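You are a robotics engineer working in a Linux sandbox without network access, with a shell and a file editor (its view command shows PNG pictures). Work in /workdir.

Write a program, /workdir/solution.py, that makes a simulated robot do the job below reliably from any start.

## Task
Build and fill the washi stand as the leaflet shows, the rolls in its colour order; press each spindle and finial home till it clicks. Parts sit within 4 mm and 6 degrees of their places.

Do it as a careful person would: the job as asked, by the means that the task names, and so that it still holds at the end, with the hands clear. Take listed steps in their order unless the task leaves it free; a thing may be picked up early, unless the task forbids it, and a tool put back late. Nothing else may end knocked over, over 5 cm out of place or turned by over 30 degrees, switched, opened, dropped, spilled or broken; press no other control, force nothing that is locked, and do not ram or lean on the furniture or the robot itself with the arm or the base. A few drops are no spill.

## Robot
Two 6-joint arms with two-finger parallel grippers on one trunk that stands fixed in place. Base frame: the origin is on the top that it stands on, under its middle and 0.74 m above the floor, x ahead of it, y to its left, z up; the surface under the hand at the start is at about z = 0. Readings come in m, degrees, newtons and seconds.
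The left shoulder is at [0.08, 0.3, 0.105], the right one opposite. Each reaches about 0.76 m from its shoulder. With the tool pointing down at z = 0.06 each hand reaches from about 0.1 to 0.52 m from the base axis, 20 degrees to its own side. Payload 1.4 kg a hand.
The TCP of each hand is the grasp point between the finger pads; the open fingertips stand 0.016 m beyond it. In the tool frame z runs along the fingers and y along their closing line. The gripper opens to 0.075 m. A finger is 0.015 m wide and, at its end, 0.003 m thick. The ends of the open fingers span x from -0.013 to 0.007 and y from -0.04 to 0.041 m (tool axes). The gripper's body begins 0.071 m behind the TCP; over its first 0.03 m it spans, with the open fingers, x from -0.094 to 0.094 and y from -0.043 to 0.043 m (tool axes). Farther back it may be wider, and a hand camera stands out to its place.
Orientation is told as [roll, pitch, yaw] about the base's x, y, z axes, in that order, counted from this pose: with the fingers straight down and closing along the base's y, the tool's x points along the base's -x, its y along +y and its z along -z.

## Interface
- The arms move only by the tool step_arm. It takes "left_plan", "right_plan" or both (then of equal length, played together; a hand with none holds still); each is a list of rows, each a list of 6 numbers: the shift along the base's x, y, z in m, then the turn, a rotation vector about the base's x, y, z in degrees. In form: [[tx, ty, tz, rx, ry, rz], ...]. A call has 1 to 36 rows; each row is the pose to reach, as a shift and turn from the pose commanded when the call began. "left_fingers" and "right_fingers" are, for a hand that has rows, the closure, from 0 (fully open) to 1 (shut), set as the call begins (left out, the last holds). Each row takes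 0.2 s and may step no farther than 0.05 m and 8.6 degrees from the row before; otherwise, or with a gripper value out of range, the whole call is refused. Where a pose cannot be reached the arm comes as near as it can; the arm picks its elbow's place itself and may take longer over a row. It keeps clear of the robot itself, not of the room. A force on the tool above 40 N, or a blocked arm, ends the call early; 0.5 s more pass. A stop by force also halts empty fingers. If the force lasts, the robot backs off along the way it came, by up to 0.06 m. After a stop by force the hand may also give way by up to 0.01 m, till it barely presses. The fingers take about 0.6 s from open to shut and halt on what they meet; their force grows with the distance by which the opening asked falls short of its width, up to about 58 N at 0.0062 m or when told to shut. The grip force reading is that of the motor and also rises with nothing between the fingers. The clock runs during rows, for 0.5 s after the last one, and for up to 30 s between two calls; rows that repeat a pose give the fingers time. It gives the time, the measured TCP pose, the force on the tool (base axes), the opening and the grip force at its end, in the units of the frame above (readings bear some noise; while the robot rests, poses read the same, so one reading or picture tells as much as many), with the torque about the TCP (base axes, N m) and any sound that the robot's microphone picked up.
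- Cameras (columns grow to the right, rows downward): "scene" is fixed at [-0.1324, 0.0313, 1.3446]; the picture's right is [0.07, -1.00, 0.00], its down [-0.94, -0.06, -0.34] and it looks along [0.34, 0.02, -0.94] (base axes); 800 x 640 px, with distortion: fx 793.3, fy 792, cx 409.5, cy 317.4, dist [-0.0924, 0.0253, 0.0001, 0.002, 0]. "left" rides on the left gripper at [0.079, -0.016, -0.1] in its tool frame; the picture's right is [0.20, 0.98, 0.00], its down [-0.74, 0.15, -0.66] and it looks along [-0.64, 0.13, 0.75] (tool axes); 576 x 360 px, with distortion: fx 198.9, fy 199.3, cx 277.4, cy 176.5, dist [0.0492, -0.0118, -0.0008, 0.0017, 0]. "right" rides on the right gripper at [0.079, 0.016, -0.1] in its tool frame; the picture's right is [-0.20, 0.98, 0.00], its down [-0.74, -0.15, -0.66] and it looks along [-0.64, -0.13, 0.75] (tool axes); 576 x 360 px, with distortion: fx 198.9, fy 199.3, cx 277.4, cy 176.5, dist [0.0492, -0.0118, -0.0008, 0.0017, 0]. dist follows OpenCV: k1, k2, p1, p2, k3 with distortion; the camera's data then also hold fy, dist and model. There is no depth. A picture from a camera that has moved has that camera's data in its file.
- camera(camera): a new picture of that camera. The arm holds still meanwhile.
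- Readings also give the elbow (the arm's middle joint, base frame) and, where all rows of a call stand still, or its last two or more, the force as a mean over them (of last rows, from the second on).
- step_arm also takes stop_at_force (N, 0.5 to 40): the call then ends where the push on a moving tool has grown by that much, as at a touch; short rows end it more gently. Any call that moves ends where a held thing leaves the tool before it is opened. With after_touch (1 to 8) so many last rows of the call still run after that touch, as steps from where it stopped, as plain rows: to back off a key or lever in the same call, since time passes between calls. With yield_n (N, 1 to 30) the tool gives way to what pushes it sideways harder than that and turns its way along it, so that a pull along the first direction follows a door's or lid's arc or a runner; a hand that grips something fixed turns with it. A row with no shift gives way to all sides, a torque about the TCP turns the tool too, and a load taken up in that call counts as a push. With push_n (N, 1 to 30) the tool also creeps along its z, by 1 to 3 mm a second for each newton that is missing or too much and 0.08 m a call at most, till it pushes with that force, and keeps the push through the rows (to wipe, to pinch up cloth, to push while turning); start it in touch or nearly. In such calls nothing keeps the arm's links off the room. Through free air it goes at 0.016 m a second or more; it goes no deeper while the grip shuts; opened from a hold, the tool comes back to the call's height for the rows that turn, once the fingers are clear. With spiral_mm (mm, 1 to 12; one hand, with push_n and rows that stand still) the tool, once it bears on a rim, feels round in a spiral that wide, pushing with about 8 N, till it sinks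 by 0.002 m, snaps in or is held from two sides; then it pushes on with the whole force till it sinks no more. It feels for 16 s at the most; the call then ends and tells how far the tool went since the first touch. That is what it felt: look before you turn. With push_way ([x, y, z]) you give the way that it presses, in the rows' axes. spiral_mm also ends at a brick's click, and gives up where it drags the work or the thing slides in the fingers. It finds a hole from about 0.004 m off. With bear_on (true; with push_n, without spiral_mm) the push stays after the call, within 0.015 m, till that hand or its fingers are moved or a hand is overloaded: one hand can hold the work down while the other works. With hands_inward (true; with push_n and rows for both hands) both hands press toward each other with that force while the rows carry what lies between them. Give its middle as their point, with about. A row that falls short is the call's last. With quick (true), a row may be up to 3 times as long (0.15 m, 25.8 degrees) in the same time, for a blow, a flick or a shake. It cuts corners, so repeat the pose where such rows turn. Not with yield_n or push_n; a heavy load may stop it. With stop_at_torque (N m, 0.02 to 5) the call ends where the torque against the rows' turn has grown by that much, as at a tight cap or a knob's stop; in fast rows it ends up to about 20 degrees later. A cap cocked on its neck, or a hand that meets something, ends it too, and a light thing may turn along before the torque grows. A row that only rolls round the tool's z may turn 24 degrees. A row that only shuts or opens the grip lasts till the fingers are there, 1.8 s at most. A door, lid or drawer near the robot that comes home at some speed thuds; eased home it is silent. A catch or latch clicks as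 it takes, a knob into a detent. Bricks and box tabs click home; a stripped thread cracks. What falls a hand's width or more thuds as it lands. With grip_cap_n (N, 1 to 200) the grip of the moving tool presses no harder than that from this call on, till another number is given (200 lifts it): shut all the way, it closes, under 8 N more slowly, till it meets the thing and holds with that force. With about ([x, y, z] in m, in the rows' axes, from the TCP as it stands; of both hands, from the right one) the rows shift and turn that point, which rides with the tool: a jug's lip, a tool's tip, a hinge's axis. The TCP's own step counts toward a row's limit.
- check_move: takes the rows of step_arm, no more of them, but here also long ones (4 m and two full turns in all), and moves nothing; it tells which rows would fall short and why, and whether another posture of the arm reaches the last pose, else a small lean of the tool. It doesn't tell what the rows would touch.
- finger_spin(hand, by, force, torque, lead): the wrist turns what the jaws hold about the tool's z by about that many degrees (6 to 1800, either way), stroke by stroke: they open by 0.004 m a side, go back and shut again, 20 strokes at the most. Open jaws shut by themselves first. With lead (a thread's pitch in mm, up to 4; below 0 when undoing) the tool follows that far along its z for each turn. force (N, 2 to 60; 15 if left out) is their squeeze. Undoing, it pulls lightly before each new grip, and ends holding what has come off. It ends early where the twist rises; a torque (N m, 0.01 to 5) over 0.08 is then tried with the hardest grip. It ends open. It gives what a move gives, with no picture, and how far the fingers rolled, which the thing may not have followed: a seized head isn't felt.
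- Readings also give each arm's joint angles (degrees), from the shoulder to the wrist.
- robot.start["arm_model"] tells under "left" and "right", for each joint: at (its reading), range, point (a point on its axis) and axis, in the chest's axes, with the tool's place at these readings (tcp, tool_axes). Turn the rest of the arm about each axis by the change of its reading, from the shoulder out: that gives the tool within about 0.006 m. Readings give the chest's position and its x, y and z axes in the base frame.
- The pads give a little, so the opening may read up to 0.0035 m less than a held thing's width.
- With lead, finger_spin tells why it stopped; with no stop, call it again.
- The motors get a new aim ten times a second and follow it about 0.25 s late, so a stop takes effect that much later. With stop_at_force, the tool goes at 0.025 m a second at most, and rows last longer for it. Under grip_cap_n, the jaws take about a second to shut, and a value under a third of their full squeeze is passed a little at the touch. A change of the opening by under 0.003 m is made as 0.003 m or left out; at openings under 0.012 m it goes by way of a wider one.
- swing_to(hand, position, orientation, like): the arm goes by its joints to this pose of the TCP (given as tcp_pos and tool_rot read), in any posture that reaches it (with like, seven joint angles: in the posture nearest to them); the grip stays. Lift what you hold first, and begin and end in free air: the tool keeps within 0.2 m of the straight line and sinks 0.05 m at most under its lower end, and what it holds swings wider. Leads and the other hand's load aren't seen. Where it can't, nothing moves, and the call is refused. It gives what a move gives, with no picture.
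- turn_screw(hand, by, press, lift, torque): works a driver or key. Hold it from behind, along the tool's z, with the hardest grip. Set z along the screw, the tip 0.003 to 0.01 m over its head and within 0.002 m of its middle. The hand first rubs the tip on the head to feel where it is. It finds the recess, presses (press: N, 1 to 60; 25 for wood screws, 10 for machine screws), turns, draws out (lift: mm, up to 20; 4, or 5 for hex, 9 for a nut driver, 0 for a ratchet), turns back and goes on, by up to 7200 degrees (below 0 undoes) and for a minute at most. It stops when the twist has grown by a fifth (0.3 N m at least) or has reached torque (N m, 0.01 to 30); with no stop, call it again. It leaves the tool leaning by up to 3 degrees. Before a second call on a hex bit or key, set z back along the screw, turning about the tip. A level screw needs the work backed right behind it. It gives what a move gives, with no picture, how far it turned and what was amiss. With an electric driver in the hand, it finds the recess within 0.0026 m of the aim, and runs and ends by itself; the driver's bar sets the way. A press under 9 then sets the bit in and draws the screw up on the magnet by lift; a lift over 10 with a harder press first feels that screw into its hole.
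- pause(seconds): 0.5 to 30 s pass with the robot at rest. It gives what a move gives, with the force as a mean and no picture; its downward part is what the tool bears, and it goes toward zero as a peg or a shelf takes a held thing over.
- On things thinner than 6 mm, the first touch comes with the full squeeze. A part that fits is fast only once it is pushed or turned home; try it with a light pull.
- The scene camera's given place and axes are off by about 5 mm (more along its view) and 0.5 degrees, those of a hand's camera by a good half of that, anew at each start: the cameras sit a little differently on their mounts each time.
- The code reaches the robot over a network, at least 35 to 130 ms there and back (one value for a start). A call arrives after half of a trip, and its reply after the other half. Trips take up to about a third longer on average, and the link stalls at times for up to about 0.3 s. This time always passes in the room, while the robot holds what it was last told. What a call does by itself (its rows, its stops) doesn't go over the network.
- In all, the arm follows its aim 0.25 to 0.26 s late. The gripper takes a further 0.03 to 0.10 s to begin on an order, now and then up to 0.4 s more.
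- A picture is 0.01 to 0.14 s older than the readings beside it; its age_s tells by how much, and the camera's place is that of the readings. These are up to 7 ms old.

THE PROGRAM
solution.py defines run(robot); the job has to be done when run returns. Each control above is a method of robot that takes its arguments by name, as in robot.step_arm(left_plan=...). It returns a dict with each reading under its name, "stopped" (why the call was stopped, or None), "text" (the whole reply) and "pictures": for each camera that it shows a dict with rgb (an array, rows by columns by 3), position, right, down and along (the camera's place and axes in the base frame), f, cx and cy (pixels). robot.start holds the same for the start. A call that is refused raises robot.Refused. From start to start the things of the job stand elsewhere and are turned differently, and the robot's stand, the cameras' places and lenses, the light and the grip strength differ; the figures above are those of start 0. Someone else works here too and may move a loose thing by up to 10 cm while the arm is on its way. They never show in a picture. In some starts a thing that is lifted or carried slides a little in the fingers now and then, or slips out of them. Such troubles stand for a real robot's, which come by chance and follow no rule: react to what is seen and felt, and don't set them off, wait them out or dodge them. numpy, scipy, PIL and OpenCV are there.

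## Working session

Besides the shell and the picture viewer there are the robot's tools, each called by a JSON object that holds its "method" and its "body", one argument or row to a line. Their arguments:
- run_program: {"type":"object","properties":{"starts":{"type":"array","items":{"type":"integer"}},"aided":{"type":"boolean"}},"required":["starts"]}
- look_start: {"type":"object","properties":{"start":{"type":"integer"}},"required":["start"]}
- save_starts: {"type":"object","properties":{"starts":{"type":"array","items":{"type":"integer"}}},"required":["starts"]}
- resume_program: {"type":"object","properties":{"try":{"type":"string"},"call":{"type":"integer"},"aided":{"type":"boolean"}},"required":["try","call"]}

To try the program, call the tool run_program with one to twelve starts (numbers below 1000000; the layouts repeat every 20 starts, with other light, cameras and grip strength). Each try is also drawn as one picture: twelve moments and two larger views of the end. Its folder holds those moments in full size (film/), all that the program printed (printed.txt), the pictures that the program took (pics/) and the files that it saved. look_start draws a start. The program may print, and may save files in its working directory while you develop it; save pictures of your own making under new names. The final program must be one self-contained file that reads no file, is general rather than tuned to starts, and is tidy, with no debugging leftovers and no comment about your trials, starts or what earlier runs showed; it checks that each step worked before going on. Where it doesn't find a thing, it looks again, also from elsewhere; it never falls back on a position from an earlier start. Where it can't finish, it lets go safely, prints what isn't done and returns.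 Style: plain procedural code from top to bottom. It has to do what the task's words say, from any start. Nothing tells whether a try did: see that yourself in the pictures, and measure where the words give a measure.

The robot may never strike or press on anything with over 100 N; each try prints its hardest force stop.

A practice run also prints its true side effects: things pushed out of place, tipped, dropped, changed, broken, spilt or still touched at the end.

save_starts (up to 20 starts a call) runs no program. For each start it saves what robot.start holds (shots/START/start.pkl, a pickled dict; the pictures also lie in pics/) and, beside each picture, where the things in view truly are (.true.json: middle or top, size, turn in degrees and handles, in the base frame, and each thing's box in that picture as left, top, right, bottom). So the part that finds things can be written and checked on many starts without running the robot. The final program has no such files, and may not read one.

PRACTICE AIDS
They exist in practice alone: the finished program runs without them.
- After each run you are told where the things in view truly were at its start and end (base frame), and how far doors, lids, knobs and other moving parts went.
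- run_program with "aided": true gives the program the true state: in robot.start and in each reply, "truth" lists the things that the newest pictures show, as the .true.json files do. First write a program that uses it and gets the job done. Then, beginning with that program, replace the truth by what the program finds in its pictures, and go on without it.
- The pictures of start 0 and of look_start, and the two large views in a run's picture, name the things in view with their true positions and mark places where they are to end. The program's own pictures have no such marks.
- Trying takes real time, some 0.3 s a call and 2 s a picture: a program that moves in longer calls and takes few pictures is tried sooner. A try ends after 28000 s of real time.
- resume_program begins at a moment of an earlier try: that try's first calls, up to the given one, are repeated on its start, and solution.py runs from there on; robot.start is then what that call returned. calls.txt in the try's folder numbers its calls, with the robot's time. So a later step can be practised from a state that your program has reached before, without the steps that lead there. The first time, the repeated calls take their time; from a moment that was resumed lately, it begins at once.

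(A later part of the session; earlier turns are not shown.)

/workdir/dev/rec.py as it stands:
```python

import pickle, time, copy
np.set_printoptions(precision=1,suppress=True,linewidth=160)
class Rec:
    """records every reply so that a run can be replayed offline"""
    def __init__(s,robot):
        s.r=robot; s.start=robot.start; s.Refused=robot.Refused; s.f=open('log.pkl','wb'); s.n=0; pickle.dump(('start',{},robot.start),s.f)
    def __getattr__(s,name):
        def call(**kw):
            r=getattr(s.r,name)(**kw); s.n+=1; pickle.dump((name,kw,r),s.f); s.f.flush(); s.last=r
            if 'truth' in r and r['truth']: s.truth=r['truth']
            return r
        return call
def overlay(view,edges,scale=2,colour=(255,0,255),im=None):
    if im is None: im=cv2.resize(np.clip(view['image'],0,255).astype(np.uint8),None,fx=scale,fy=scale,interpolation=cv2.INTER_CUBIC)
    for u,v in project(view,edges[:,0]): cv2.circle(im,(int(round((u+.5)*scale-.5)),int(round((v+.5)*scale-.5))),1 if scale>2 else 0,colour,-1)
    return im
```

```bash
cd /workdir; cat src/*.py > /tmp/all.py; python3 dev/lint.py /tmp/all.py; wc -l src/*.py; cat dev/build.sh
```

```text
unused [] dups []
blank runs 0 lines 2093
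   278 src/10_geometry.py
   244 src/20_edges.py
   198 src/30_arms.py
   396 src/35_finding.py
   277 src/40_motion.py
   187 src/50_grips.py
   406 src/60_handling.py
   107 src/70_run.py
  2093 total
cd /workdir; cat src/*.py dev/rec.py dev/trace.py $@ > solution.py; python3 -m pyflakes solution.py 2>/dev/null | head; python3 -c "import runpy; runpy.run_path('solution.py')"
```

```bash
cd /workdir; cat src/10_geometry.py src/20_edges.py
```

```text
"""Build and fill the washi tape stand.

The scene camera finds the board and the loose parts.  Each hand camera is fitted to the
edges of the board and the stand, which also teaches the program how far the arm's readings
are off.  Every part is then looked at, picked, measured in the fingers, steered over its
seat by eye, put on and checked.  Units are metres, radians where not said otherwise;
poses are 4 x 4 matrices.
"""
import cv2
import numpy as np
from scipy.spatial import ConvexHull
from scipy.spatial.transform import Rotation

# ---------------------------------------------------------------- the job and its things

SPINDLES = ['short', 'medium', 'tall']          # from the robot's left to its right
ROLLS = {'short': ['pink', 'red'],              # the leaflet's colour order, bottom first
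         'medium': ['orange', 'yellow', 'green'],
         'tall': ['teal', 'blue', 'purple', 'black', 'white']}
FINIALS = {'short': 'finial 1', 'medium': 'finial 2', 'tall': 'finial 3'}
PARTS = SPINDLES + [colour for size in SPINDLES for colour in ROLLS[size]] + list(FINIALS.values())

MAT_TOP, RACK_TOP, BASE_TOP = 0.007, 0.023, 0.029
BOARD_HALF, RACK_HALF, BASE_HALF = (0.16, 0.34), (0.0225, 0.105), (0.042, 0.12)
MAT_RIM, RACK_AHEAD, BASE_AHEAD, LEAFLET_AHEAD = 0.0047, 0.105, -0.075, 0.172
HOLE_AT = {'short': 0.078, 'medium': 0.0, 'tall': -0.078}
TENON_R = {'short': 0.005, 'medium': 0.0065, 'tall': 0.008}
BODY = {'short': 0.034, 'medium': 0.049, 'tall': 0.079}
TENON, STUD, STUD_R, SPINDLE_R = 0.015, 0.01, 0.005, 0.0127
ROLL_R, ROLL_BORE, ROLL_H = 0.0214, 0.0145, 0.015
FINIAL_R, FINIAL_H = 0.017, 0.023

# Each part is turned about its z axis.  Sections: (from z, to z, radius there, radius there).
SECTIONS = {'roll': [(-ROLL_H / 2, ROLL_H / 2, ROLL_R, ROLL_R)],
            'finial': [(0, 0.016, FINIAL_R, FINIAL_R), (0.016, FINIAL_H, FINIAL_R, 0.008)]}
for size in SPINDLES:
    PROFILE = [(-TENON, TENON_R[size] - 0.0015), (0.0015 - TENON, TENON_R[size]), (0, TENON_R[size]),
               (0, SPINDLE_R), (BODY[size] - 0.003, SPINDLE_R), (BODY[size], SPINDLE_R - 0.003),
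               (BODY[size], STUD_R), (BODY[size] + STUD - 0.001, STUD_R), (BODY[size] + STUD, STUD_R - 0.001)]
    SECTIONS[size] = [(z0, z1, r0, r1) for (z0, r0), (z1, r1) in zip(PROFILE, PROFILE[1:]) if z1 > z0]

# ---------------------------------------------------------------- the robot

SIDE, OTHER = {'left': 1, 'right': -1}, {'left': 'right', 'right': 'left'}
UPPER_ARM, FOREARM, WRIST, HAND, CRANK, ELBOW_BEND = 0.264, 0.2522, 0.0741, 0.1662, 0.044, 0.2403
JOINT_LOW = np.radians([-148, -88, 2, -88, -88, -118])
JOINT_HIGH = np.radians([148, 118, 175, 88, 88, 118])
JOINT_STIFFNESS = np.array([80, 80, 80, 10, 10, 10])        # N m per radian
FULL_OPENING, CAMERA_R = 0.075, 0.022
MAST_TOP = np.array([-0.105, 0, 0.7])
TOOL_DOWN = np.diag([-1.0, 1.0, -1.0])
# A finger's outline as its camera sees it, in the tool frame with y counted from the pad.
FINGER_FRONT = np.array([(6.2, 1.8, 19), (6.2, 7.5, -11.3), (6.2, 24, -50.5)]) / 1000
FINGER_BACK = np.array([(-5, -0.5, 16), (-52, 2.2, -36.5)]) / 1000

UP = np.array([0.0, 0.0, 1.0])
TABLE = ('hull', np.array([[0, 0, 1.0, 0]]))                # as a solid


class Failed(Exception):
    """A step did not work; the text says why."""


# ---------------------------------------------------------------- poses

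def unit(v):
    return v / (np.linalg.norm(v, axis=-1, keepdims=True) + 1e-12)


def turn(vector):
    vector = np.array(vector, float)
    return Rotation.from_rotvec(vector.reshape(-1, 3)).as_matrix().reshape(vector.shape + (3,))


def turn_of(matrix):
    return Rotation.from_matrix(matrix[..., :3, :3]).as_rotvec()


def spin(axis, angle):
    return turn(np.multiply.outer(angle, np.eye(3)[axis]))


def frame(position, axes=np.eye(3)):
    position, axes = np.asarray(position, float), np.asarray(axes, float)
    pose = np.zeros(np.broadcast_shapes(position.shape[:-1], axes.shape[:-2]) + (4, 4))
    pose[..., :3, :3], pose[..., :3, 3], pose[..., 3, 3] = axes, position, 1
    return pose


def frame_along(position, axis):
    x = unit(np.cross(axis, [0, 1, 0] if abs(axis[1]) < 0.8 else [1, 0, 0]))
    return frame(position, np.column_stack([x, np.cross(unit(axis), x), unit(axis)]))


def inverse(pose):
    return np.linalg.inv(pose)


def place(pose, points):
    """Points given in a frame (or in a stack of frames), in the world."""
    points = np.asarray(points, float)
    if pose.ndim == 2:
        return points @ pose[:3, :3].T + pose[:3, 3]
    return points @ np.swapaxes(pose[..., :3, :3], -1, -2) + pose[..., None, :3, 3]


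def raised(pose, height):
    return frame(np.multiply.outer(height, UP)) @ pose


def nudge(step, pivot):
    """The motion that turns by step[:3] about the pivot and then shifts by step[3:]."""
    axes = turn(step[:3])
    return frame(pivot - axes @ pivot + step[3:], axes)


def difference(pose, other):
    """The step that nudges the other pose, about its own origin, onto this one."""
    return np.r_[turn_of(pose[:3, :3] @ other[:3, :3].T), pose[:3, 3] - other[:3, 3]]


def apart(pose, other):
    return np.linalg.norm(pose[:3, 3] - other[:3, 3])


def tool_axes(heading, tilt):
    """Fingers down, camera behind them; then tilted so that they point along the heading."""
    return spin(2, heading) @ spin(1, -np.asarray(tilt, float)) @ TOOL_DOWN


# ---------------------------------------------------------------- arm kinematics

def arm_chain(hand, joints):
    """The tool's pose, and the shoulder, elbow and the two wrist points."""
    swing, shoulder, elbow, pitch, yaw, roll = np.moveaxis(joints, -1, 0)
    plane = spin(2, swing)
    points = [np.array([0.06, 0.3 * SIDE[hand], 0.105]) + 0.02 * plane[..., 0]]
    for length, slope in [(UPPER_ARM, shoulder), (FOREARM, shoulder + elbow - ELBOW_BEND),
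                          (WRIST, shoulder + elbow + pitch)]:
        link = plane @ spin(1, slope)
        points.append(points[-1] + length * link[..., 2])
    axes = link @ spin(0, -yaw) @ spin(2, roll)
    tool = frame(points[-1] + HAND * axes[..., 2] + CRANK * axes[..., 0], axes)
    return tool, np.stack(points, -2)


def arm_joints(hand, tool):
    """Joint angles for a tool pose; the elbow comes out straight where it is too far."""
    x, z = tool[..., :3, 0], tool[..., :3, 2]
    wrist = tool[..., :3, 3] - HAND * z - CRANK * x - [0.06, 0.3 * SIDE[hand], 0.105]
    swing = np.arctan2(wrist[..., 1], wrist[..., 0])
    plane = spin(2, swing)
    yaw = np.arcsin(np.clip((z * plane[..., 1]).sum(-1), -1, 1))
    slope = np.arctan2((z * plane[..., 0]).sum(-1), z[..., 2]) % (2 * np.pi)
    out = np.hypot(wrist[..., 0], wrist[..., 1]) - 0.02 - WRIST * np.sin(slope)
    up = wrist[..., 2] - WRIST * np.cos(slope)
    bend = np.arccos(np.clip((out**2 + up**2 - UPPER_ARM**2 - FOREARM**2)
                             / (2 * UPPER_ARM * FOREARM), -1, 1))
    shoulder = np.arctan2(out, up) - np.arctan2(FOREARM * np.sin(bend),
                                                UPPER_ARM + FOREARM * np.cos(bend))
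    unrolled = (plane @ spin(1, slope))[..., 0]
    roll = np.arctan2((x * np.cross(z, unrolled)).sum(-1), (x * unrolled).sum(-1))
    elbow = bend + ELBOW_BEND
    return np.stack([swing, shoulder, elbow, slope - shoulder - elbow, yaw, roll], -1)


def joint_torques(hand, tool, point):
    """What each joint has to bring up for the tool to press down with 1 N at a point that it carries."""
    joints, local = arm_joints(hand, tool), inverse(tool) @ np.r_[point, 1]
    heights = np.stack([(arm_chain(hand, joints + 1e-5 * row)[0][..., 2, :] * local).sum(-1)
                        for row in np.eye(7, 6, -1)], -1)
    return (heights[..., :1] - heights[..., 1:]) / 1e-5


def joint_room(joints):
    """Degrees left to the nearest joint limit or to a nearly straight elbow."""
    room = np.minimum(joints - JOINT_LOW, JOINT_HIGH - joints).min(-1)
    return np.degrees(np.minimum(room, joints[..., 2] - ELBOW_BEND - 0.3))


# ---------------------------------------------------------------- solids
# A solid is ('hull', planes) or ('turned', pose, sections, bore radius).

def hull(points):
    return ('hull', np.unique(ConvexHull(points).equations.round(9), axis=0))


def box(pose, low, high):
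    return hull(place(pose, [(x, y, z) for x in (low[0], high[0]) for y in (low[1], high[1])
                             for z in (low[2], high[2])]))


def slab(pose, half, top):
    return box(pose, (-half[0], -half[1], -0.05), (half[0], half[1], top))


def rod(start, end, radius):
    return ('turned', frame_along(start, end - start), [(0, np.linalg.norm(end - start), radius, radius)], 0)


def kind_of(name):
    return name if name in SPINDLES else 'finial' if name in FINIALS.values() else 'roll'


def width_of(name):
    return 2 * max(section[2] for section in SECTIONS[kind_of(name)])


def part_solids(name, pose):
    return [('turned', pose, SECTIONS[kind_of(name)], ROLL_BORE if kind_of(name) == 'roll' else 0)]


def distance_to(points, solids):
    """For each point, about how far it lies outside the nearest solid."""
    nearest = np.full(points.shape[:-1], 1.0)
    for solid in solids:
        if solid[0] == 'hull':
            nearest = np.minimum(nearest, (points @ solid[1][:, :3].T + solid[1][:, 3]).max(-1))
            continue
        _, pose, sections, _ = solid
        local = (points - pose[:3, 3]) @ pose[:3, :3]
        out = np.hypot(local[..., 0], local[..., 1])
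        for z0, z1, r0, r1 in sections:
            if z1 - z0 > 0.002:
                across, along = out - max(r0, r1), np.abs(local[..., 2] - (z0 + z1) / 2) - (z1 - z0) / 2
                nearest = np.minimum(nearest, np.where((across > 0) & (along > 0), np.hypot(across, along),
                                                       np.maximum(across, along)))
    return nearest


def hidden(points, eye, solids, grow):
    """Which points the solids, grown by so much, hide from the eye."""
    covered = np.zeros(len(points), bool)
    for solid in solids:
        if solid[0] == 'hull':
            outside = points @ solid[1][:, :3].T + solid[1][:, 3] - grow
            rate = (eye - points) @ solid[1][:, :3].T + 1e-12
            enter = np.where(rate < 0, -outside / rate, 0).max(1, initial=0)
            leave = np.where(rate > 0, -outside / rate, 1).min(1, initial=1)
            covered |= enter < leave
            continue
        _, pose, sections, bore = solid
        start, way = (points - pose[:3, 3]) @ pose[:3, :3], (eye - points) @ pose[:3, :3] + 1e-9
        speed = np.hypot(way[:, 0], way[:, 1])
        nearest = -(start[:, :2] * way[:, :2]).sum(1) / speed**2
        miss = np.hypot(*(start + nearest[:, None] * way).T[:2])
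        if not (miss < np.max(sections, 0)[2:].max() + grow).any():
            continue
        # Along each ray: where it enters and leaves a section's slab, and where it cuts deepest.
        z0, z1, r0, r1 = np.array(sections).T[..., None]
        ends = (np.array([z0 - grow * (z0 == z0[0]), z1 + grow * (z1 == z1[-1])]) - start[:, 2]) / way[:, 2]
        enter, leave = np.maximum(ends.min(0), 0), np.minimum(ends.max(0), 1)
        taper = (r1 - r0) / (z1 - z0)
        widening = taper * way[:, 2]
        deepest = nearest + widening * miss / speed / np.sqrt(np.maximum(speed**2 - widening**2, 1e-14))
        along = np.array([enter, leave, np.clip(deepest, enter, leave)])
        out = np.hypot(miss, (along - nearest) * speed)
        within = out[2] < r0 + taper * (start[:, 2] + along[2] * way[:, 2] - z0) + grow
        covered |= ((enter < leave) & within & (out.max(0) > (bore - grow if bore else -1))).any(0)
    return covered


def gripper_pieces(opening):
    """Corners of the convex pieces of fingers and palm, in the tool frame."""
    tip = [(6.5, 0, 19), (6.5, 2.5, 19), (-5, 0, 16), (-5, 2.5, 16)]
    middle = [(6.5, 0, -11), (6.5, 7.5, -11), (-28, 0, -11), (-28, 4, -11)]
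    knee = [(6.5, 0, -51), (6.5, 25, -51), (-64, 0, -51), (-64, 12, -51)]
    root = [(6.5, 0, -70), (6.5, 25, -70), (-94, 0, -66), (-94, 20, -66)]
    pieces = [(np.array(a + b) / 1000 + [0, opening / 2, 0]) * [1, side, 1] for side in (1, -1)
              for a, b in [(tip, middle), (middle, knee), (knee, root)]]
    palm = [(x, y, z) for x in (-94, 6.5) for y in (-47, 47) for z in (-59, -105)]
    return pieces + [np.array(palm) / 1000]


def gripper_solids(tool, opening):
    return [hull(place(tool, piece)) for piece in gripper_pieces(opening)]


# ---------------------------------------------------------------- outlines
# An outline is an array of rows: a point on an edge, the step to the next such point, and
# the way into the wood.  The longer that last is, up to 1, the more the edge is sought as a
# border of wood rather than as any change of colour.

def line(start, end, wood=np.zeros(3)):
    start, end = np.asarray(start, float), np.asarray(end, float)
    count = max(int(np.linalg.norm(end - start) / 0.0015), 2)
    points = start + np.outer((np.arange(count) + 0.5) / count, end - start)
    return np.stack(np.broadcast_arrays(points, (end - start) / count, wood), 1)


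def circle(centre, radius):
    count = max(int(radius * 5000), 16)
    angle = np.arange(count) * 2 * np.pi / count
    out = radius * np.column_stack([np.cos(angle), np.sin(angle), 0 * angle])
    return np.stack([out + centre, np.cross(UP, out) * 2 * np.pi / count, 0 * out], 1)


def rectangle(half, height, wood_inside=0):
    corners = np.array([(1, 1, 1), (-1, 1, 1), (-1, -1, 1), (1, -1, 1)]) * [*half, height]
    return np.vstack([line(a, b, wood_inside * np.cross(UP, unit(b - a)))
                      for a, b in zip(corners, np.roll(corners, -1, 0))])


def carried(pose, outline):
    return outline @ pose[:3, :3].T + np.outer([1, 0, 0], pose[:3, 3])


def part_outline(name, pose, eye, wood=0.0):
    """A part's rims and flanks as seen from the eye or, as a border of wood, its silhouette."""
    eye = place(inverse(pose), eye)
    toward = unit(eye * [1, 1, 0])
    edges, rim = [], None
    for z0, z1, r0, r1 in SECTIONS[kind_of(name)]:
        pieces = [circle(z * UP, r) for z, r in [(z0, r0), (z1, r1)] if (z, r) != rim]
        rim = z1, r1
        graze = (r0 + (r1 - r0) * (eye[2] - z0) / (z1 - z0)) / (np.hypot(*eye[:2]) + 1e-9)
        for side in (1, -1) if abs(graze) < 1 else ():
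            out = graze * toward + side * np.sqrt(1 - graze**2) * np.cross(UP, toward)
            pieces.append(line(r0 * out + z0 * UP, r1 * out + z1 * UP))
        edges.append(np.vstack(pieces))
        edges[-1][:, 2] = wood * unit(UP * (z0 + z1) / 2 - edges[-1][:, 0])
    edges = np.vstack(edges)
    if kind_of(name) == 'roll':
        return carried(pose, np.vstack([edges, circle(UP * np.sign(eye[2]) * ROLL_H / 2, ROLL_BORE)]))
    if not wood:
        return carried(pose, edges)
    behind = edges[:, 0] + 0.1 * unit(edges[:, 0] - eye)
    return carried(pose, edges[~hidden(behind, eye, part_solids(name, np.eye(4)), -0.0003)])


def board_outline(board):
    mat = rectangle(np.subtract(BOARD_HALF, MAT_RIM), MAT_TOP, -1)
    rack = np.vstack([rectangle(RACK_HALF, height, 1) for height in (MAT_TOP + 0.001, RACK_TOP)])
    return carried(board, np.vstack([mat, carried(frame([RACK_AHEAD, 0, 0]), rack)]))


def base_outline(base):
    holes = [circle([0, HOLE_AT[size], BASE_TOP], TENON_R[size] + 0.0002) for size in SPINDLES]
    return carried(base, np.vstack([rectangle(BASE_HALF, BASE_TOP)] + holes))


# ---------------------------------------------------------------- pictures

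def slopes_of(image):
    return cv2.Sobel(image, -1, 1, 0) / 8, cv2.Sobel(image, -1, 0, 1) / 8


def with_wood(view, wood):
    """The view with this map of where the wood is."""
    rise = np.dstack(slopes_of(wood))
    rise /= np.maximum(np.linalg.norm(rise, axis=-1, keepdims=True), 0.04)
    return dict(view, wood=wood, grain=np.dstack([view['grain'][..., :2], rise]))


def make_view(name, picture):
    """A picture with its camera's pose, smoothed colours and the direction of its edges."""
    left, _, right = np.linalg.svd(np.column_stack(
        [picture['right'], picture['down'], picture['along']]))
    image = cv2.GaussianBlur(picture['rgb'].astype(np.float32), (0, 0), 0.6)
    du, dv = slopes_of(image)
    uu, uv, vv = (du * du).sum(-1), (du * dv).sum(-1), (dv * dv).sum(-1)
    level = np.linalg.norm(image, axis=-1) + 60
    weight = np.minimum(np.sqrt(uu + vv) / level / 0.05, 1) / (uu + vv + 1e-6)
    view = {'name': name, 'camera': frame(picture['position'], left @ right), 'image': image,
            'grain': np.dstack([(uu - vv) * weight, 2 * uv * weight]), 'blockers': [],
            'focal': np.array([picture['f'], picture.get('fy', picture['f'])]),
            'centre': np.array([picture['cx'], picture['cy']]),
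            'lens': np.array(picture.get('dist', np.zeros(5)), float)}
    return with_wood(view, image @ np.float32([1, 0.2, -1.2]) / level)


def project(view, points):
    local = (points - view['camera'][:3, 3]) @ view['camera'][:3, :3]
    x, y = np.moveaxis(local[..., :2] / np.maximum(local[..., 2:], 1e-3), -1, 0)
    k1, k2, p1, p2, k3 = view['lens']
    r2 = np.minimum(x * x + y * y, 3.2)
    gain = 1 + k1 * r2 + k2 * r2**2 + k3 * r2**3
    bent = np.stack([x * gain + 2 * p1 * x * y + p2 * (r2 + 2 * x * x),
                     y * gain + 2 * p2 * x * y + p1 * (r2 + 2 * y * y)], -1)
    return bent * view['focal'] + view['centre']


def in_picture(view, points):
    pixels, (height, width) = project(view, points), view['image'].shape[:2]
    ahead = (points - view['camera'][:3, 3]) @ view['camera'][:3, 2] > 0.02
    return ahead & (pixels > 3).all(-1) & (pixels < (width - 4, height - 4)).all(-1)


def sample(image, pixels):
    """The image's values at a table of pixel positions."""
    pixels = pixels.astype(np.float32)
    return cv2.remap(image, pixels[..., 0], pixels[..., 1], cv2.INTER_LINEAR,
                     borderMode=cv2.BORDER_REPLICATE)


def visible_edges(view, outline, solids):
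    """The stretches of an outline that can be seen, thinned to a point every few pixels."""
    outline = outline[in_picture(view, outline[:, 0])]
    pixels = project(view, outline[:, 0])
    length = np.linalg.norm(project(view, outline[:, 0] + outline[:, 1]) - pixels, axis=1)
    outline = outline[np.diff(np.floor(np.cumsum(np.minimum(length / 2.5, 1))), prepend=0) > 0]
    eye = view['camera'][:3, 3]
    return outline[~hidden(outline[:, 0], eye, solids, -0.0002)
                   & ~hidden(outline[:, 0], eye, view['blockers'], 0.0015)]


def as_seen(view, edges):
    """Pixels and normals of edge points, and on which side of each the wood is, if any."""
    pixels = project(view, edges[:, 0])
    normals = unit(project(view, edges[:, 0] + 0.1 * edges[:, 1]) - pixels)[:, ::-1] * [-1, 1]
    into_wood = project(view, edges[:, 0] + 0.001 * edges[:, 2]) - pixels
    return pixels, normals, np.sign((into_wood * normals).sum(1)) * np.linalg.norm(edges[:, 2], axis=1)


def grain_wanted(normals, wood):
    """What the picture's grain should be at edge points."""
    doubled = np.column_stack([normals[:, 0]**2 - normals[:, 1]**2, 2 * normals.prod(1)])
    return np.hstack([doubled * (1 - np.abs(wood))[:, None], normals * wood[:, None]]).astype(np.float32)


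def pixel_slopes(view, points, pivot):
    """How the points' pixels follow a nudge about the pivot."""
    motions = [np.cross(axis, points - pivot) for axis in np.eye(3)] + list(np.eye(3))
    return np.stack([project(view, points + 1e-5 * motion) - project(view, points)
                     for motion in motions], -1) / 1e-5


def edge_offsets(view, pixels, normals, wood, reach):
    """How far along each normal the picture has an edge, and how plain that edge is."""
    steps = np.arange(-reach - 1, reach + 1.01, 0.5)
    across = pixels[:, None] + steps[:, None] * normals[:, None]
    along = normals[:, None, ::-1] * [1, -1]
    colours, woods = (sum(sample(view[layer], across + k * along) for k in (-1, 0, 1)) / 3
                      for layer in ('image', 'wood'))
    change = np.linalg.norm(colours[:, 2:] - colours[:, :-2], axis=-1)
    change /= np.linalg.norm(colours, axis=-1).mean(1, keepdims=True) + 60
    change = (1 - np.abs(wood))[:, None] * change + wood[:, None] * (woods[:, 2:] - woods[:, :-2])
    inner = change[:, 1:-1]
    peaks = (inner >= change[:, :-2]) & (inner >= change[:, 2:])
    merit = peaks * np.minimum(inner, 0.12) * np.exp(-(steps[2:-2] / (0.85 * reach))**2)
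    best, rows = merit.argmax(1), np.arange(len(pixels))
    before, top, after = (change[rows, best + k] for k in range(3))
    between = 0.25 * np.clip((before - after) / np.minimum(before - 2 * top + after, -1e-9), -1, 1)
    return steps[best + 2] + between, np.clip((top * peaks.any(1) - 0.015) / 0.04, 0, 1)


def rough_fit(view, edges, pivot, spread):
    """Search the nudges within the spread for the one that lays most edges on the picture's."""
    edges = edges[::len(edges) // 300 + 1]
    pixels, normals, wood = as_seen(view, edges)
    wanted = grain_wanted(normals, wood).ravel() / len(edges)
    slopes = pixel_slopes(view, edges[:, 0], pivot) @ np.linalg.cholesky(spread)
    span = np.sqrt((slopes**2).sum((1, 2)).mean())
    chance = np.random.default_rng(0)
    tries = np.vstack([np.zeros(6), 1.2 * chance.normal(size=(int(min(100 * span**1.5, 8000)), 6))])
    for stage in range(int(np.clip(span, 4, 9))):
        blur = np.clip(span * 0.25 * 0.7**stage, 0.7, 4)
        grain = cv2.GaussianBlur(view['grain'], (0, 0), blur) * np.hypot(1, 0.6 * blur)
        moved = pixels + (tries @ slopes.reshape(-1, 6).T).reshape(len(tries), -1, 2)
        merit = sample(grain, moved).reshape(len(tries), -1) @ wanted - 0.002 * (tries**2).sum(1)
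        best = tries[np.argsort(-merit)[:20]]
        # New tries scatter least in the directions that shift the picture most.
        stiffness = np.einsum('nik,nil->kl', slopes, slopes) / len(edges) / blur**2 + 3 * np.eye(6)
        scatter = chance.multivariate_normal(np.zeros(6), np.linalg.inv(stiffness), 600)
        tries = np.vstack([best, np.repeat(best, 30, 0) + scatter * chance.random((600, 1))])
    return np.linalg.cholesky(spread) @ best[0]


def fit(view, edges_after, pivot, spread):
    """Nudge a model, within a spread (a covariance), till its edges lie on the picture's.

    edges_after(motion) gives the model's visible edges after a motion.  The result has that
    motion, its step, what the picture tells about the step (an information matrix), the
    number of edge points and the share of them that the picture bears out.
    """
    step, edges = np.zeros(6), edges_after(np.eye(4))
    result = {'motion': np.eye(4), 'step': step, 'told': np.zeros((6, 6)), 'count': 0, 'share': 0, 'merit': 0}
    if len(edges) < 12:
        return result
    step = rough_fit(view, edges, pivot, spread)
    for reach in (2.5, 1.5):
        start = nudge(step, pivot)
        edges = edges_after(start)
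        if len(edges) < 12:
            return result
        edges = carried(inverse(start), edges)
        for _ in range(4):
            moved = carried(nudge(step, pivot), edges)
            pixels, normals, wood = as_seen(view, moved)
            offsets, plain = edge_offsets(view, pixels, normals, wood, reach)
            weights = plain / (1 + (offsets / (0.45 * reach))**2)**2
            rows = np.einsum('nik,ni->nk', pixel_slopes(view, moved[:, 0], pivot + step[3:]), normals)
            told = rows.T @ (weights[:, None] * rows)
            step = np.linalg.solve(told + np.linalg.inv(spread),
                                   told @ step + rows.T @ (weights * offsets))
    return {'motion': nudge(step, pivot), 'step': step, 'told': told, 'count': len(edges),
            'share': np.mean((plain > 0.3) & (np.abs(offsets) < 0.8)),
            'merit': (sample(view['grain'], pixels[None])[0] * grain_wanted(normals, wood)).sum(1).mean()}


def spread_of(degrees, millimetres, axes=np.eye(3)):
    """A covariance of turns and shifts about and along the given axes."""
    spread = np.zeros((6, 6))
    spread[:3, :3] = axes @ np.diag(np.radians(np.broadcast_to(degrees, 3))**2) @ axes.T
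    spread[3:, 3:] = axes @ np.diag((np.broadcast_to(millimetres, 3) / 1000)**2) @ axes.T
    return spread


def middle_of(name, pose):
    sections = SECTIONS[kind_of(name)]
    return place(pose, UP * (sections[0][0] + sections[-1][1]) / 2)


def fit_part(view, name, pose, spread, solids, wood=0.0, pivot=None):
    """Fit one part among other solids; the result also has its pose."""
    def edges_after(motion):
        outline = part_outline(name, motion @ pose, view['camera'][:3, 3], wood)
        return visible_edges(view, outline, part_solids(name, motion @ pose) + solids)
    result = fit(view, edges_after, middle_of(name, pose) if pivot is None else pivot, spread)
    return dict(result, pose=result['motion'] @ pose)
```

```bash
cd /workdir; cat src/30_arms.py; sed -n 1,200p src/35_finding.py
```

```text
# ---------------------------------------------------------------- what is known

world = {'board': None, 'base': None,      # their poses
         'parts': {},                       # the pose of each part that has been found
         'fitted': [],                      # the parts that are on the stand for good
         'handled': set(),                  # the parts that have been gripped
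         'last seen': {},                   # where parts went missing
         'mirages': [],                     # where parts seemed to be, but were not
         'bad grips': [],                   # hands and tool poses that did not get hold of a part
         'clicked': False,                  # whether the part in hand has clicked
         'hand': None,                      # the hand that worked last
         'grey': {}}                        # the mat's colour to each camera
arms = {}

# An arm's errors: joint zeros, tool turn and shift, foot shift and sag, which stay, and the
# play of the joints and the tool, which changes with every move.
LASTING = np.r_[np.radians([1, 1.5, 1.5, 2.5, 2.5, 2.5, 0.4, 0.4, 0.4]), [0.008] * 3,
                0.02, 0.02, 0.008, 0.02, 0.02]
PASSING = np.r_[np.radians([0.15, 0.15, 0.2, 0.3, 0.3, 0.3]), [0.0008] * 3]
FIRST_DOUBT = np.diag(np.r_[LASTING, PASSING]**2)


def note_pose(hand, read):
    """Take in the pose that a hand reads; what was known of its play fades as it moves."""
    joints, kept = arm_joints(hand, read), np.ones(len(FIRST_DOUBT))
    arm = arms.setdefault(hand, {'joints': joints, 'errors': 0 * kept, 'doubt': FIRST_DOUBT,
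                                 'holds': None, 'trued': False, 'hemmed in': False})
    kept[len(LASTING):] = np.exp(-np.abs(joints - arm['joints']).max() / 0.1 - 0.05)
    arm.update(read=read, joints=joints, errors=arm['errors'] * kept,
               doubt=arm['doubt'] * np.outer(kept, kept) + (1 - kept**2) * FIRST_DOUBT)


def take_readings(reply):
    world['clicked'] |= any(word in str(reply.get('heard')) for word in ('snap', 'click'))
    for hand in SIDE:
        if hand + '_tcp_pos' in reply:
            axes = Rotation.from_euler('xyz', reply[hand + '_tool_rot'], degrees=True).as_matrix()
            note_pose(hand, frame(reply[hand + '_tcp_pos'], axes @ TOOL_DOWN))
            arms[hand].update(opening=reply[hand + '_width'], force=np.array(reply[hand + '_wrist_force']))
    return reply


def true_tool(hand, joints=None, errors=None):
    """Where the tool truly is when the joints read like this (left out: now)."""
    joints = arms[hand]['joints'] if joints is None else joints
    errors = arms[hand]['errors'] if errors is None else errors
    zeros, twist, offset, foot, sag, play, slack = np.split(errors, [6, 9, 12, 15, 17, 23])
    points = arm_chain(hand, joints)[1][..., :2]
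    levers = np.linalg.norm(points[..., -1:, :] - points[..., :2, :], axis=-1) - 0.25
    tool = arm_chain(hand, joints + zeros + play + (sag * levers) @ np.eye(6)[1:3])[0]
    return frame(foot + slack) @ tool @ frame(offset, turn(twist))


def joints_for(hand, tool):
    """The joint readings at which the tool truly has this pose."""
    joints = arm_joints(hand, tool)
    for _ in range(4):
        joints = arm_joints(hand, tool @ inverse(true_tool(hand, joints))
                            @ arm_chain(hand, joints)[0])
    return joints


def as_read(hand, tool):
    """About the pose that a hand reads when it truly has this one."""
    return tool @ inverse(true_tool(hand, arm_joints(hand, tool))) @ tool


def seat_of(size):
    """The pose of a spindle that is home in the base."""
    return world['base'] @ frame([0, HOLE_AT[size], BASE_TOP])


def rack_pose(aside):
    """The pose of a spindle that stands in the rack, so far from its middle."""
    return world['board'] @ frame([RACK_AHEAD, aside, RACK_TOP])


def place_of(name):
    """A part's pose on the finished stand, and how far above that it comes clear."""
    for size in SPINDLES:
        if name == size:
            return seat_of(size), TENON
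        if name == FINIALS[size]:
            return raised(seat_of(size), BODY[size]), STUD
        if name in ROLLS[size]:
            below = ROLLS[size].index(name) * ROLL_H
            return raised(seat_of(size), below + ROLL_H / 2), BODY[size] + STUD - below


def loose_parts():
    return [name for name in PARTS if name not in world['fitted'] + held_parts()]


def missing_parts():
    return [name for name in loose_parts() if name not in world['parts']]


def held_parts():
    return [arm['holds'][0] for arm in arms.values() if arm['holds']]


def table_solids(but=()):
    """The board with its rack, the base and the parts that are not in a hand."""
    solids = [slab(world['board'], BOARD_HALF, MAT_TOP), slab(world['base'], BASE_HALF, BASE_TOP),
              slab(world['board'] @ frame([RACK_AHEAD, 0, 0]), RACK_HALF, RACK_TOP)]
    for name, pose in world['parts'].items():
        if name not in but and name not in held_parts():
            solids += part_solids(name, pose)
    return solids


def leaflet():
    """The leaflet on its easel behind the board."""
    return hull(place(world['board'], [(LEAFLET_AHEAD + x, y, z) for y in (-0.24, 0.24)
                                       for x, z in [(-0.003, 0), (0.138, 0.27), (0.3, 0.27), (0.3, 0)]]))


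def furniture():
    """The leaflet, the camera mast and the arms' feet."""
    mast = [rod(0 * UP, 0.04 * UP, 0.05), rod(0 * UP, 0.09 * UP, 0.04), rod(0 * UP, MAST_TOP, 0.03)]
    feet = [solid for y in (0.3, -0.3) for solid in
            (rod(np.array([0.06, y, 0]), np.array([0.06, y, 0.14]), 0.048),
             slab(frame([0.06, y, 0]), (0.036, 0.1), 0.02))]
    return [leaflet()] + mast + feet


def arm_solids(hand, tool=None):
    tool = true_tool(hand) if tool is None else tool
    links = arm_chain(hand, arm_joints(hand, tool))[1]
    return ([rod(a - 0.04 * unit(b - a), b + 0.04 * unit(b - a), 0.045) for a, b in zip(links, links[1:])]
            + [box(tool, (-0.097, -0.065, -0.19), (0.01, 0.065, 0.02)),
               box(tool, (0, -0.04, -0.135), (0.11, 0.04, -0.08))])


def fit_mount(view, hand):
    """Find the camera's true pose on the tool from the outline of the fingers in its picture."""
    given = inverse(arms[hand]['read']) @ view['camera']
    chains = [(chain + [0, arms[hand]['opening'] / 2, 0]) * [1, side, 1]
              for side in (1, -1) for chain in (FINGER_FRONT, FINGER_BACK)]
    outline = np.vstack([line(a, b)[2:-2] for chain in chains for a, b in zip(chain, chain[1:])])
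    result = fit(dict(view, camera=given), lambda motion: carried(motion, outline),
                 given[:3, 3], spread_of(0.3, 3))
    arms[hand].update(given=given, mount=inverse(result['motion']) @ given)


def settle_view(view, hand):
    """Fit a hand camera's picture to the board and the stand, and learn from the misfit."""
    arm = arms[hand]

    def place_camera():
        view['tool'] = true_tool(hand)
        view['camera'] = view['tool'] @ arm['mount']
        view['blockers'] = (gripper_solids(view['tool'], arm['opening']) + furniture()
                            + arm_solids(OTHER[hand]))
        if arm['holds']:
            view['blockers'] += part_solids(arm['holds'][0], view['tool'] @ arm['holds'][1])

    place_camera()
    tool, eye = view['tool'], view['camera'][:3, 3]
    slopes = np.column_stack([difference(true_tool(hand, errors=arm['errors'] + 1e-5 * row), tool)
                              for row in np.eye(len(arm['errors']))]) / 1e-5
    spread = slopes @ arm['doubt'] @ slopes.T
    outline = np.vstack([board_outline(world['board']), stand_outline(eye)])
    solids = table_solids()

    def edges_after(motion):
        back = inverse(motion)
        moved = dict(view, camera=back @ view['camera'], blockers=[])
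        edges = carried(motion, visible_edges(moved, outline, solids))
        return edges[~hidden(edges[:, 0], eye, view['blockers'], 0.0015)]

    def fit_from(ahead, aside):
        start = frame([ahead, aside, 0])
        found = fit(view, lambda motion: edges_after(motion @ start), tool[:3, 3], spread)
        step = difference(found['motion'] @ start @ tool, tool)
        return dict(found, motion=found['motion'] @ start,
                    worth=found['merit'] - 0.002 * step @ np.linalg.solve(spread, step))

    # A fit can settle on the wrong stretch of the board's long edges, so the first ones begin all around.
    offsets = [0] if arm['trued'] else [0, -0.02, 0.02, -0.04, 0.04]
    result = max((fit_from(ahead, aside) for ahead in offsets[:3] for aside in offsets),
                 key=lambda found: found['worth'])
    if result['share'] < 0.55 and result['count'] > 150:
        wider = fit(view, edges_after, tool[:3, 3], 6 * spread)
        if wider['share'] > result['share'] + 0.15:
            result, spread, arm['doubt'] = wider, 6 * spread, 6 * arm['doubt']
    view['settled'] = result['share'] > 0.45 and result['count'] > 60
    view['astray'] = result['share'] <= 0.45 and result['count'] > 150
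    if view['settled']:
        step = difference(inverse(result['motion']) @ tool, tool)
        gain = arm['doubt'] @ slopes.T @ np.linalg.inv(spread)
        left_over = np.linalg.inv(np.linalg.inv(spread) + result['told'] / 2)
        arm['errors'] = arm['errors'] + gain @ step
        arm['doubt'] = arm['doubt'] - gain @ (spread - left_over) @ gain.T
        place_camera()
    return view


# ---------------------------------------------------------------- finding things

# Each material against the grey mat: log red/green, log blue/green, and how dark and how
# bright it may be beside its surroundings.
COLOURS = {'pink': (0.34, 0.16, 0.55, 2.0), 'red': (0.8, -0.06, 0.4, 1.2),
           'orange': (0.45, -0.7, 0.45, 1.3), 'yellow': (0.1, -0.9, 0.55, 1.7),
           'green': (-0.42, -0.58, 0.3, 1.3), 'teal': (-0.82, 0.05, 0.3, 1.3),
           'blue': (-0.25, 0.58, 0.3, 1.3), 'purple': (0.34, 0.43, 0.3, 1.2),
           'black': (0.08, -0.1, 0.0, 0.42), 'white': (-0.02, 0.02, 1.3, 9.0),
           'finial': (0.25, -0.19, 0.25, 0.7), 'spindle': (0.22, -0.28, 0.45, 1.6),
           'shade': (0.08, -0.13, 0.55, 9.0)}
GRID = 0.002
USUAL, ODD, PROPPED = range(3)                  # how a part lies: as at first, otherwise, on other things
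TURNS = frame(0 * UP, spin(2, np.radians(np.arange(0, 360, 10))))


def ground(points):
    """The height of the table, the mat, the rack or the base under points."""
    height = np.zeros(np.shape(points)[:-1])
    for pose, half, top in [(world['board'], BOARD_HALF, MAT_TOP), (world['base'], BASE_HALF, BASE_TOP),
                            (world['board'] @ frame([RACK_AHEAD, 0, 0]), RACK_HALF, RACK_TOP)]:
        inside = (np.abs(place(inverse(pose), points)[..., :2]) < half).all(-1)
        height = np.where(inside, top, height)
    return height


def add_colours(view):
    """Give a view its colours against the mat's grey and its brightness against the surroundings."""
    spots = np.mgrid[-0.145:0.145:25j, -0.325:0.325:50j, 0.008:0.008:1j].reshape(3, -1).T
    spots = place(world['board'], spots)
    spots = spots[in_picture(view, spots) & ~hidden(spots, view['camera'][:3, 3],
                                                    view['blockers'] + table_solids()[1:], 0.004)]
    if len(spots) > 30:
        grey = np.median(sample(view['image'], project(view, spots)[None])[0], 0)
        world['grey'][view['name']] = grey / grey.mean()
    image = view['image'] / world['grey'].get(view['name'], np.ones(3, np.float32))
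    image = np.where(view['image'].min(-1, keepdims=True) > 205, image.mean(-1, keepdims=True), image)
    logs, level = np.log(image + 15), image.mean(-1)
    floor = 0.35 * np.percentile(level, 65)
    around = np.exp(cv2.GaussianBlur(np.log(np.maximum(level, floor)), (0, 0), 25))
    view['colours'] = np.dstack([logs[..., 0] - logs[..., 1], logs[..., 2] - logs[..., 1],
                                 level / around, 0.035 + 2.5 / (level + 15)]).astype(np.float32)
    return view


def seeking(view, name):
    """The view with a map of how much it looks like a part's material, from 0 to 1."""
    material = 'spindle' if name in SPINDLES else name.split()[0]
    if material not in view:
        *hue, darkest, brightest = np.float32(COLOURS[material])
        colours = view['colours']
        depth = np.clip(colours[..., :2] @ hue / np.dot(hue, hue), 0.65, 1.7)
        off_hue = np.linalg.norm(colours[..., :2] - depth[..., None] * hue, axis=-1)
        off_hue /= colours[..., 3] + 0.1 * depth * np.linalg.norm(hue)
        off_level = (colours[..., 2] - np.clip(colours[..., 2], darkest, brightest)) / 0.1
        view[material] = np.exp(-(off_hue**2 + off_level**2) / 2)
        if name in SPINDLES:                    # beech is redder than the table, unless overexposed
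            redness = cv2.GaussianBlur(colours[..., 0] + 0.5 * colours[..., 1], (0, 0), 0.8)
            view[material] *= np.clip(np.maximum(redness / 0.04, (view['image'][..., 0] - 235) / 15), 0, 1)
    return dict(with_wood(view, 0.2 * view[material]), alike=view[material])


def part_surface(name):
    """Points on a part where it has its own colour, and the normals there."""
    rings = []
    for z0, z1, r0, r1 in SECTIONS[kind_of(name)]:
        for share in np.linspace(0, 1, int((z1 - z0 + 0.003) / 0.005) + 2)[1:-1]:
            rings.append((z0 + share * (z1 - z0), r0 + share * (r1 - r0), z1 - z0, r0 - r1))
    if kind_of(name) == 'roll':
        rings += [(side * ROLL_H / 2, r, 0, side) for side in (1, -1) for r in (0.0178, 0.0188, 0.0198)]
    elif kind_of(name) == 'finial':
        rings += [(FINIAL_H, 0.004, 0, 1), (0, 0.012, 0, -1)]
    else:
        rings += [(BODY[name], 0.0075, 0, 1), (0, 0.0105, 0, -1)]
    points = [circle(z * UP, radius)[::3, 0] for z, radius, _, _ in rings]
    normals = [unit(out * unit(ring * [1, 1, 0]) + up * UP) for ring, (_, _, out, up) in zip(points, rings)]
    return np.vstack(points), np.vstack(normals)


def colour_match(view, name, pose, solids):
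    """How well the visible surface of a part in this pose has the part's colour."""
    points, normals = part_surface(name)
    points, eye = place(pose, points), view['camera'][:3, 3]
    facing = (normals @ pose[:3, :3].T * unit(eye - points)).sum(1) > 0.3
    points = points[facing & in_picture(view, points)]
    points = points[~hidden(points, eye, part_solids(name, pose) + solids, -0.0003)
                    & ~hidden(points, eye, view['blockers'], 0.002)]
    if len(points) <= 8:
        return 0.0
    pixels = project(view, points[None])
    alike = sample(view['alike'], pixels)
    if name != 'white':
        return alike.mean()
    shaded = sample(seeking(view, 'shade')['alike'], pixels)    # white turns greyish in a shadow
    return max(alike.mean(), np.maximum(alike, shaded).mean() - 0.25)


def resting_poses(name, odd):
    """How a part can rest with its middle over the origin: as it usually does, or otherwise."""
    sections = SECTIONS[kind_of(name)]
    low, high, radius = sections[0][0], sections[-1][1], width_of(name) / 2
    middle = frame(-UP * (low + high) / 2)
    standing = [frame(UP * (high - low) / 2, spin(0, flip)) @ middle for flip in (0, np.pi)]
    lying = [frame(UP * radius, spin(2, heading) @ spin(1, np.pi / 2)) @ middle
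             for heading in np.radians(np.arange(0, 360, 15))]
    if name in SPINDLES:
        return standing if odd else lying
    if kind_of(name) == 'roll':
        return lying[:12] if odd else standing[:1]
    return standing[1:] + lying[::2] if odd else standing[:1]


def seeds(view, name, centre, reach, solids, odd):
    """Poses around a centre where a part's footprint covers its colour best."""
    points, normals = part_surface(name)
    poses = resting_poses(name, odd)
    low = np.maximum(centre[:2] - reach, [-0.04, world['board'][1, 3] - 0.56]) - 0.04
    high = np.minimum(centre[:2] + reach, world['board'][:2, 3] + [0.34, 0.56]) + 0.04
    grid = np.moveaxis(np.mgrid[low[0]:high[0]:GRID, low[1]:high[1]:GRID, 0:1][..., 0], 0, -1)
    grid[..., 2] = ground(grid)
    height = np.mean([place(pose, points)[normals @ pose[2, :3] > 0.4, 2].mean() for pose in poses])
    tops = grid + height * UP
    alike = sample(view['alike'], project(view, tops)) * in_picture(view, tops)
    lit = alike > 0.05
    alike[lit] *= ~hidden(tops[lit], view['camera'][:3, 3], view['blockers'] + solids, 0.001)
    responses = []
    for pose in poses:
        cells = np.round(place(pose, points)[normals @ pose[2, :3] > 0.4, :2] / GRID).astype(int) + 35
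        footprint = np.zeros((71, 71), np.float32)
        np.add.at(footprint, tuple(cells.T), 1 / len(cells))
        responses.append(cv2.filter2D(alike, -1, cv2.GaussianBlur(footprint, (0, 0), 0.8)
                                      - 0.8 * cv2.GaussianBlur(footprint, (0, 0), 7)))
    best = np.max(responses, 0) * (np.linalg.norm(grid[..., :2] - centre[:2], axis=-1) < reach)
    peaks = np.argwhere((best == cv2.dilate(best, np.ones((11, 11)))) & (best > max(0.08, 0.5 * best.max())))
    peaks = sorted(map(tuple, peaks), key=lambda peak: -best[peak])[:6]
    order = [np.argsort([-response[peak] for response in responses]) for peak in peaks]
    return [frame(grid[peak]) @ poses[k] for peak, ranks in zip(peaks, order)
            for k in ranks[:6 if odd else 1]]


def turned_over(name, pose):
    """The pose with a part's ends swapped and its thick middle left in place."""
    middle = BODY[name] / 2 if name in SPINDLES else 0
    return pose @ frame(UP * middle, spin(0, np.pi)) @ frame(-UP * middle)


def on_a_step(name, pose):
    """The pose itself or, across a step in the ground, lying level on it and leaning on it."""
    foot = middle_of(name, pose) * [1, 1, 0]
    rim = circle(0 * UP, width_of(name) / 2)[:, 0]
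    heights, under = ground(foot + rim), ground(foot)
    if np.ptp(heights) == 0 or name in SPINDLES or pose[2, 2] < 0.9:
        return [pose]
    uphill = unit((heights - heights.mean()) @ rim)
    slope = min(np.ptp(heights) / (np.ptp((rim @ uphill)[heights < heights.max()]) + 1e-6), 0.4)
    leaning = nudge(np.r_[np.cross(uphill, UP) * np.arcsin(slope), UP * slope * (rim @ uphill).max()],
                    foot + heights.min() * UP)
    return [raised(pose, heights.max() - under), raised(pose, heights.min() - under),
            leaning @ raised(pose, heights.min() - under)]


def fit_resting(view, name, pose, solids):
    """Fit a part that rests near this pose; the result's score tells how surely it is there."""
    tilt, height = (4, 1.2) if 0.7 < pose[2, 2] < 0.999 else (0.7, 0.5)
    wood = 0.5 if kind_of(name) == 'finial' or (name in SPINDLES and pose[2, 2] < 0.9) else 0
    result = fit_part(view, name, pose, spread_of([tilt, tilt, 8], [4, 4, height]), solids, wood)
    colour = colour_match(view, name, result['pose'], solids)
    points = part_surface(name)[0]
    points = place(result['pose'], points[np.hypot(*points.T[:2]) > 0.01])
    middle = middle_of(name, result['pose'])
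    if kind_of(name) != 'roll' or middle[2] < BASE_TOP + ROLL_H:
        points = np.vstack([points, middle])    # only a roll that hangs on a spindle has a thing in it
    sure = (result['merit'] > 0.4 and colour > 0.35 and result['merit'] + colour > 1.05
            and (result['share'] > 0.62 or view['name'] != 'scene')
            and distance_to(points, solids + [leaflet()]).min() > -0.004)
    if name in SPINDLES and pose[2, 2] < 0.9 and ground(middle) == RACK_TOP:
        sure = False                            # the rack itself looks like a spindle lying on it
    usual = 1 if points[:, 2].min() < RACK_TOP - 0.003 or name == 'tall' else 0.8
    return dict(result, colour=colour,
                score=sure * usual * (result['merit'] - 0.3) * colour * result['count'])


def hanging_poses(view, name, centre, reach, solids):
    """Poses in which a roll that has caught askew on a spindle shows its colour best."""
    poses = []
    for size in SPINDLES:
        if size in world['fitted'] and np.linalg.norm((seat_of(size)[:3, 3] - centre)[:2]) < reach:
            skews = [frame(height * UP, spin(1, 0.22)) for height in np.arange(ROLL_H, BODY[size], 0.005)]
            skews += [frame([0.004, 0, BODY[size] + above], spin(1, 0.5)) for above in (-0.003, 0.002, 0.007)]
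            poses += [seat_of(size) @ about @ skew for about in TURNS[::4] for skew in skews]
    return sorted(poses, key=lambda pose: -colour_match(view, name, pose, solids))[:6]


def propped_poses(view, name, centre, reach, solids):
    """Poses in which a part that lies on or against other things fits the picture's edges best."""
    eye, grain = view['camera'][:3, 3], cv2.GaussianBlur(view['grain'], (0, 0), 1.2)
    spots = [middle_of(name, pose) for pose in seeds(view, name, centre, reach, solids, False)]
    spots += [rack_pose(y)[:3, 3] for y in np.linspace(-0.1, 0.1, 5) if name in SPINDLES]
    shifts = np.mgrid[-8:9, -8:9, 0:1].reshape(3, -1).T * 0.003
    slants = [frame(0 * UP, spin(2, heading) @ spin(1, slant)) @ frame(-middle_of(name, np.eye(4)))
```

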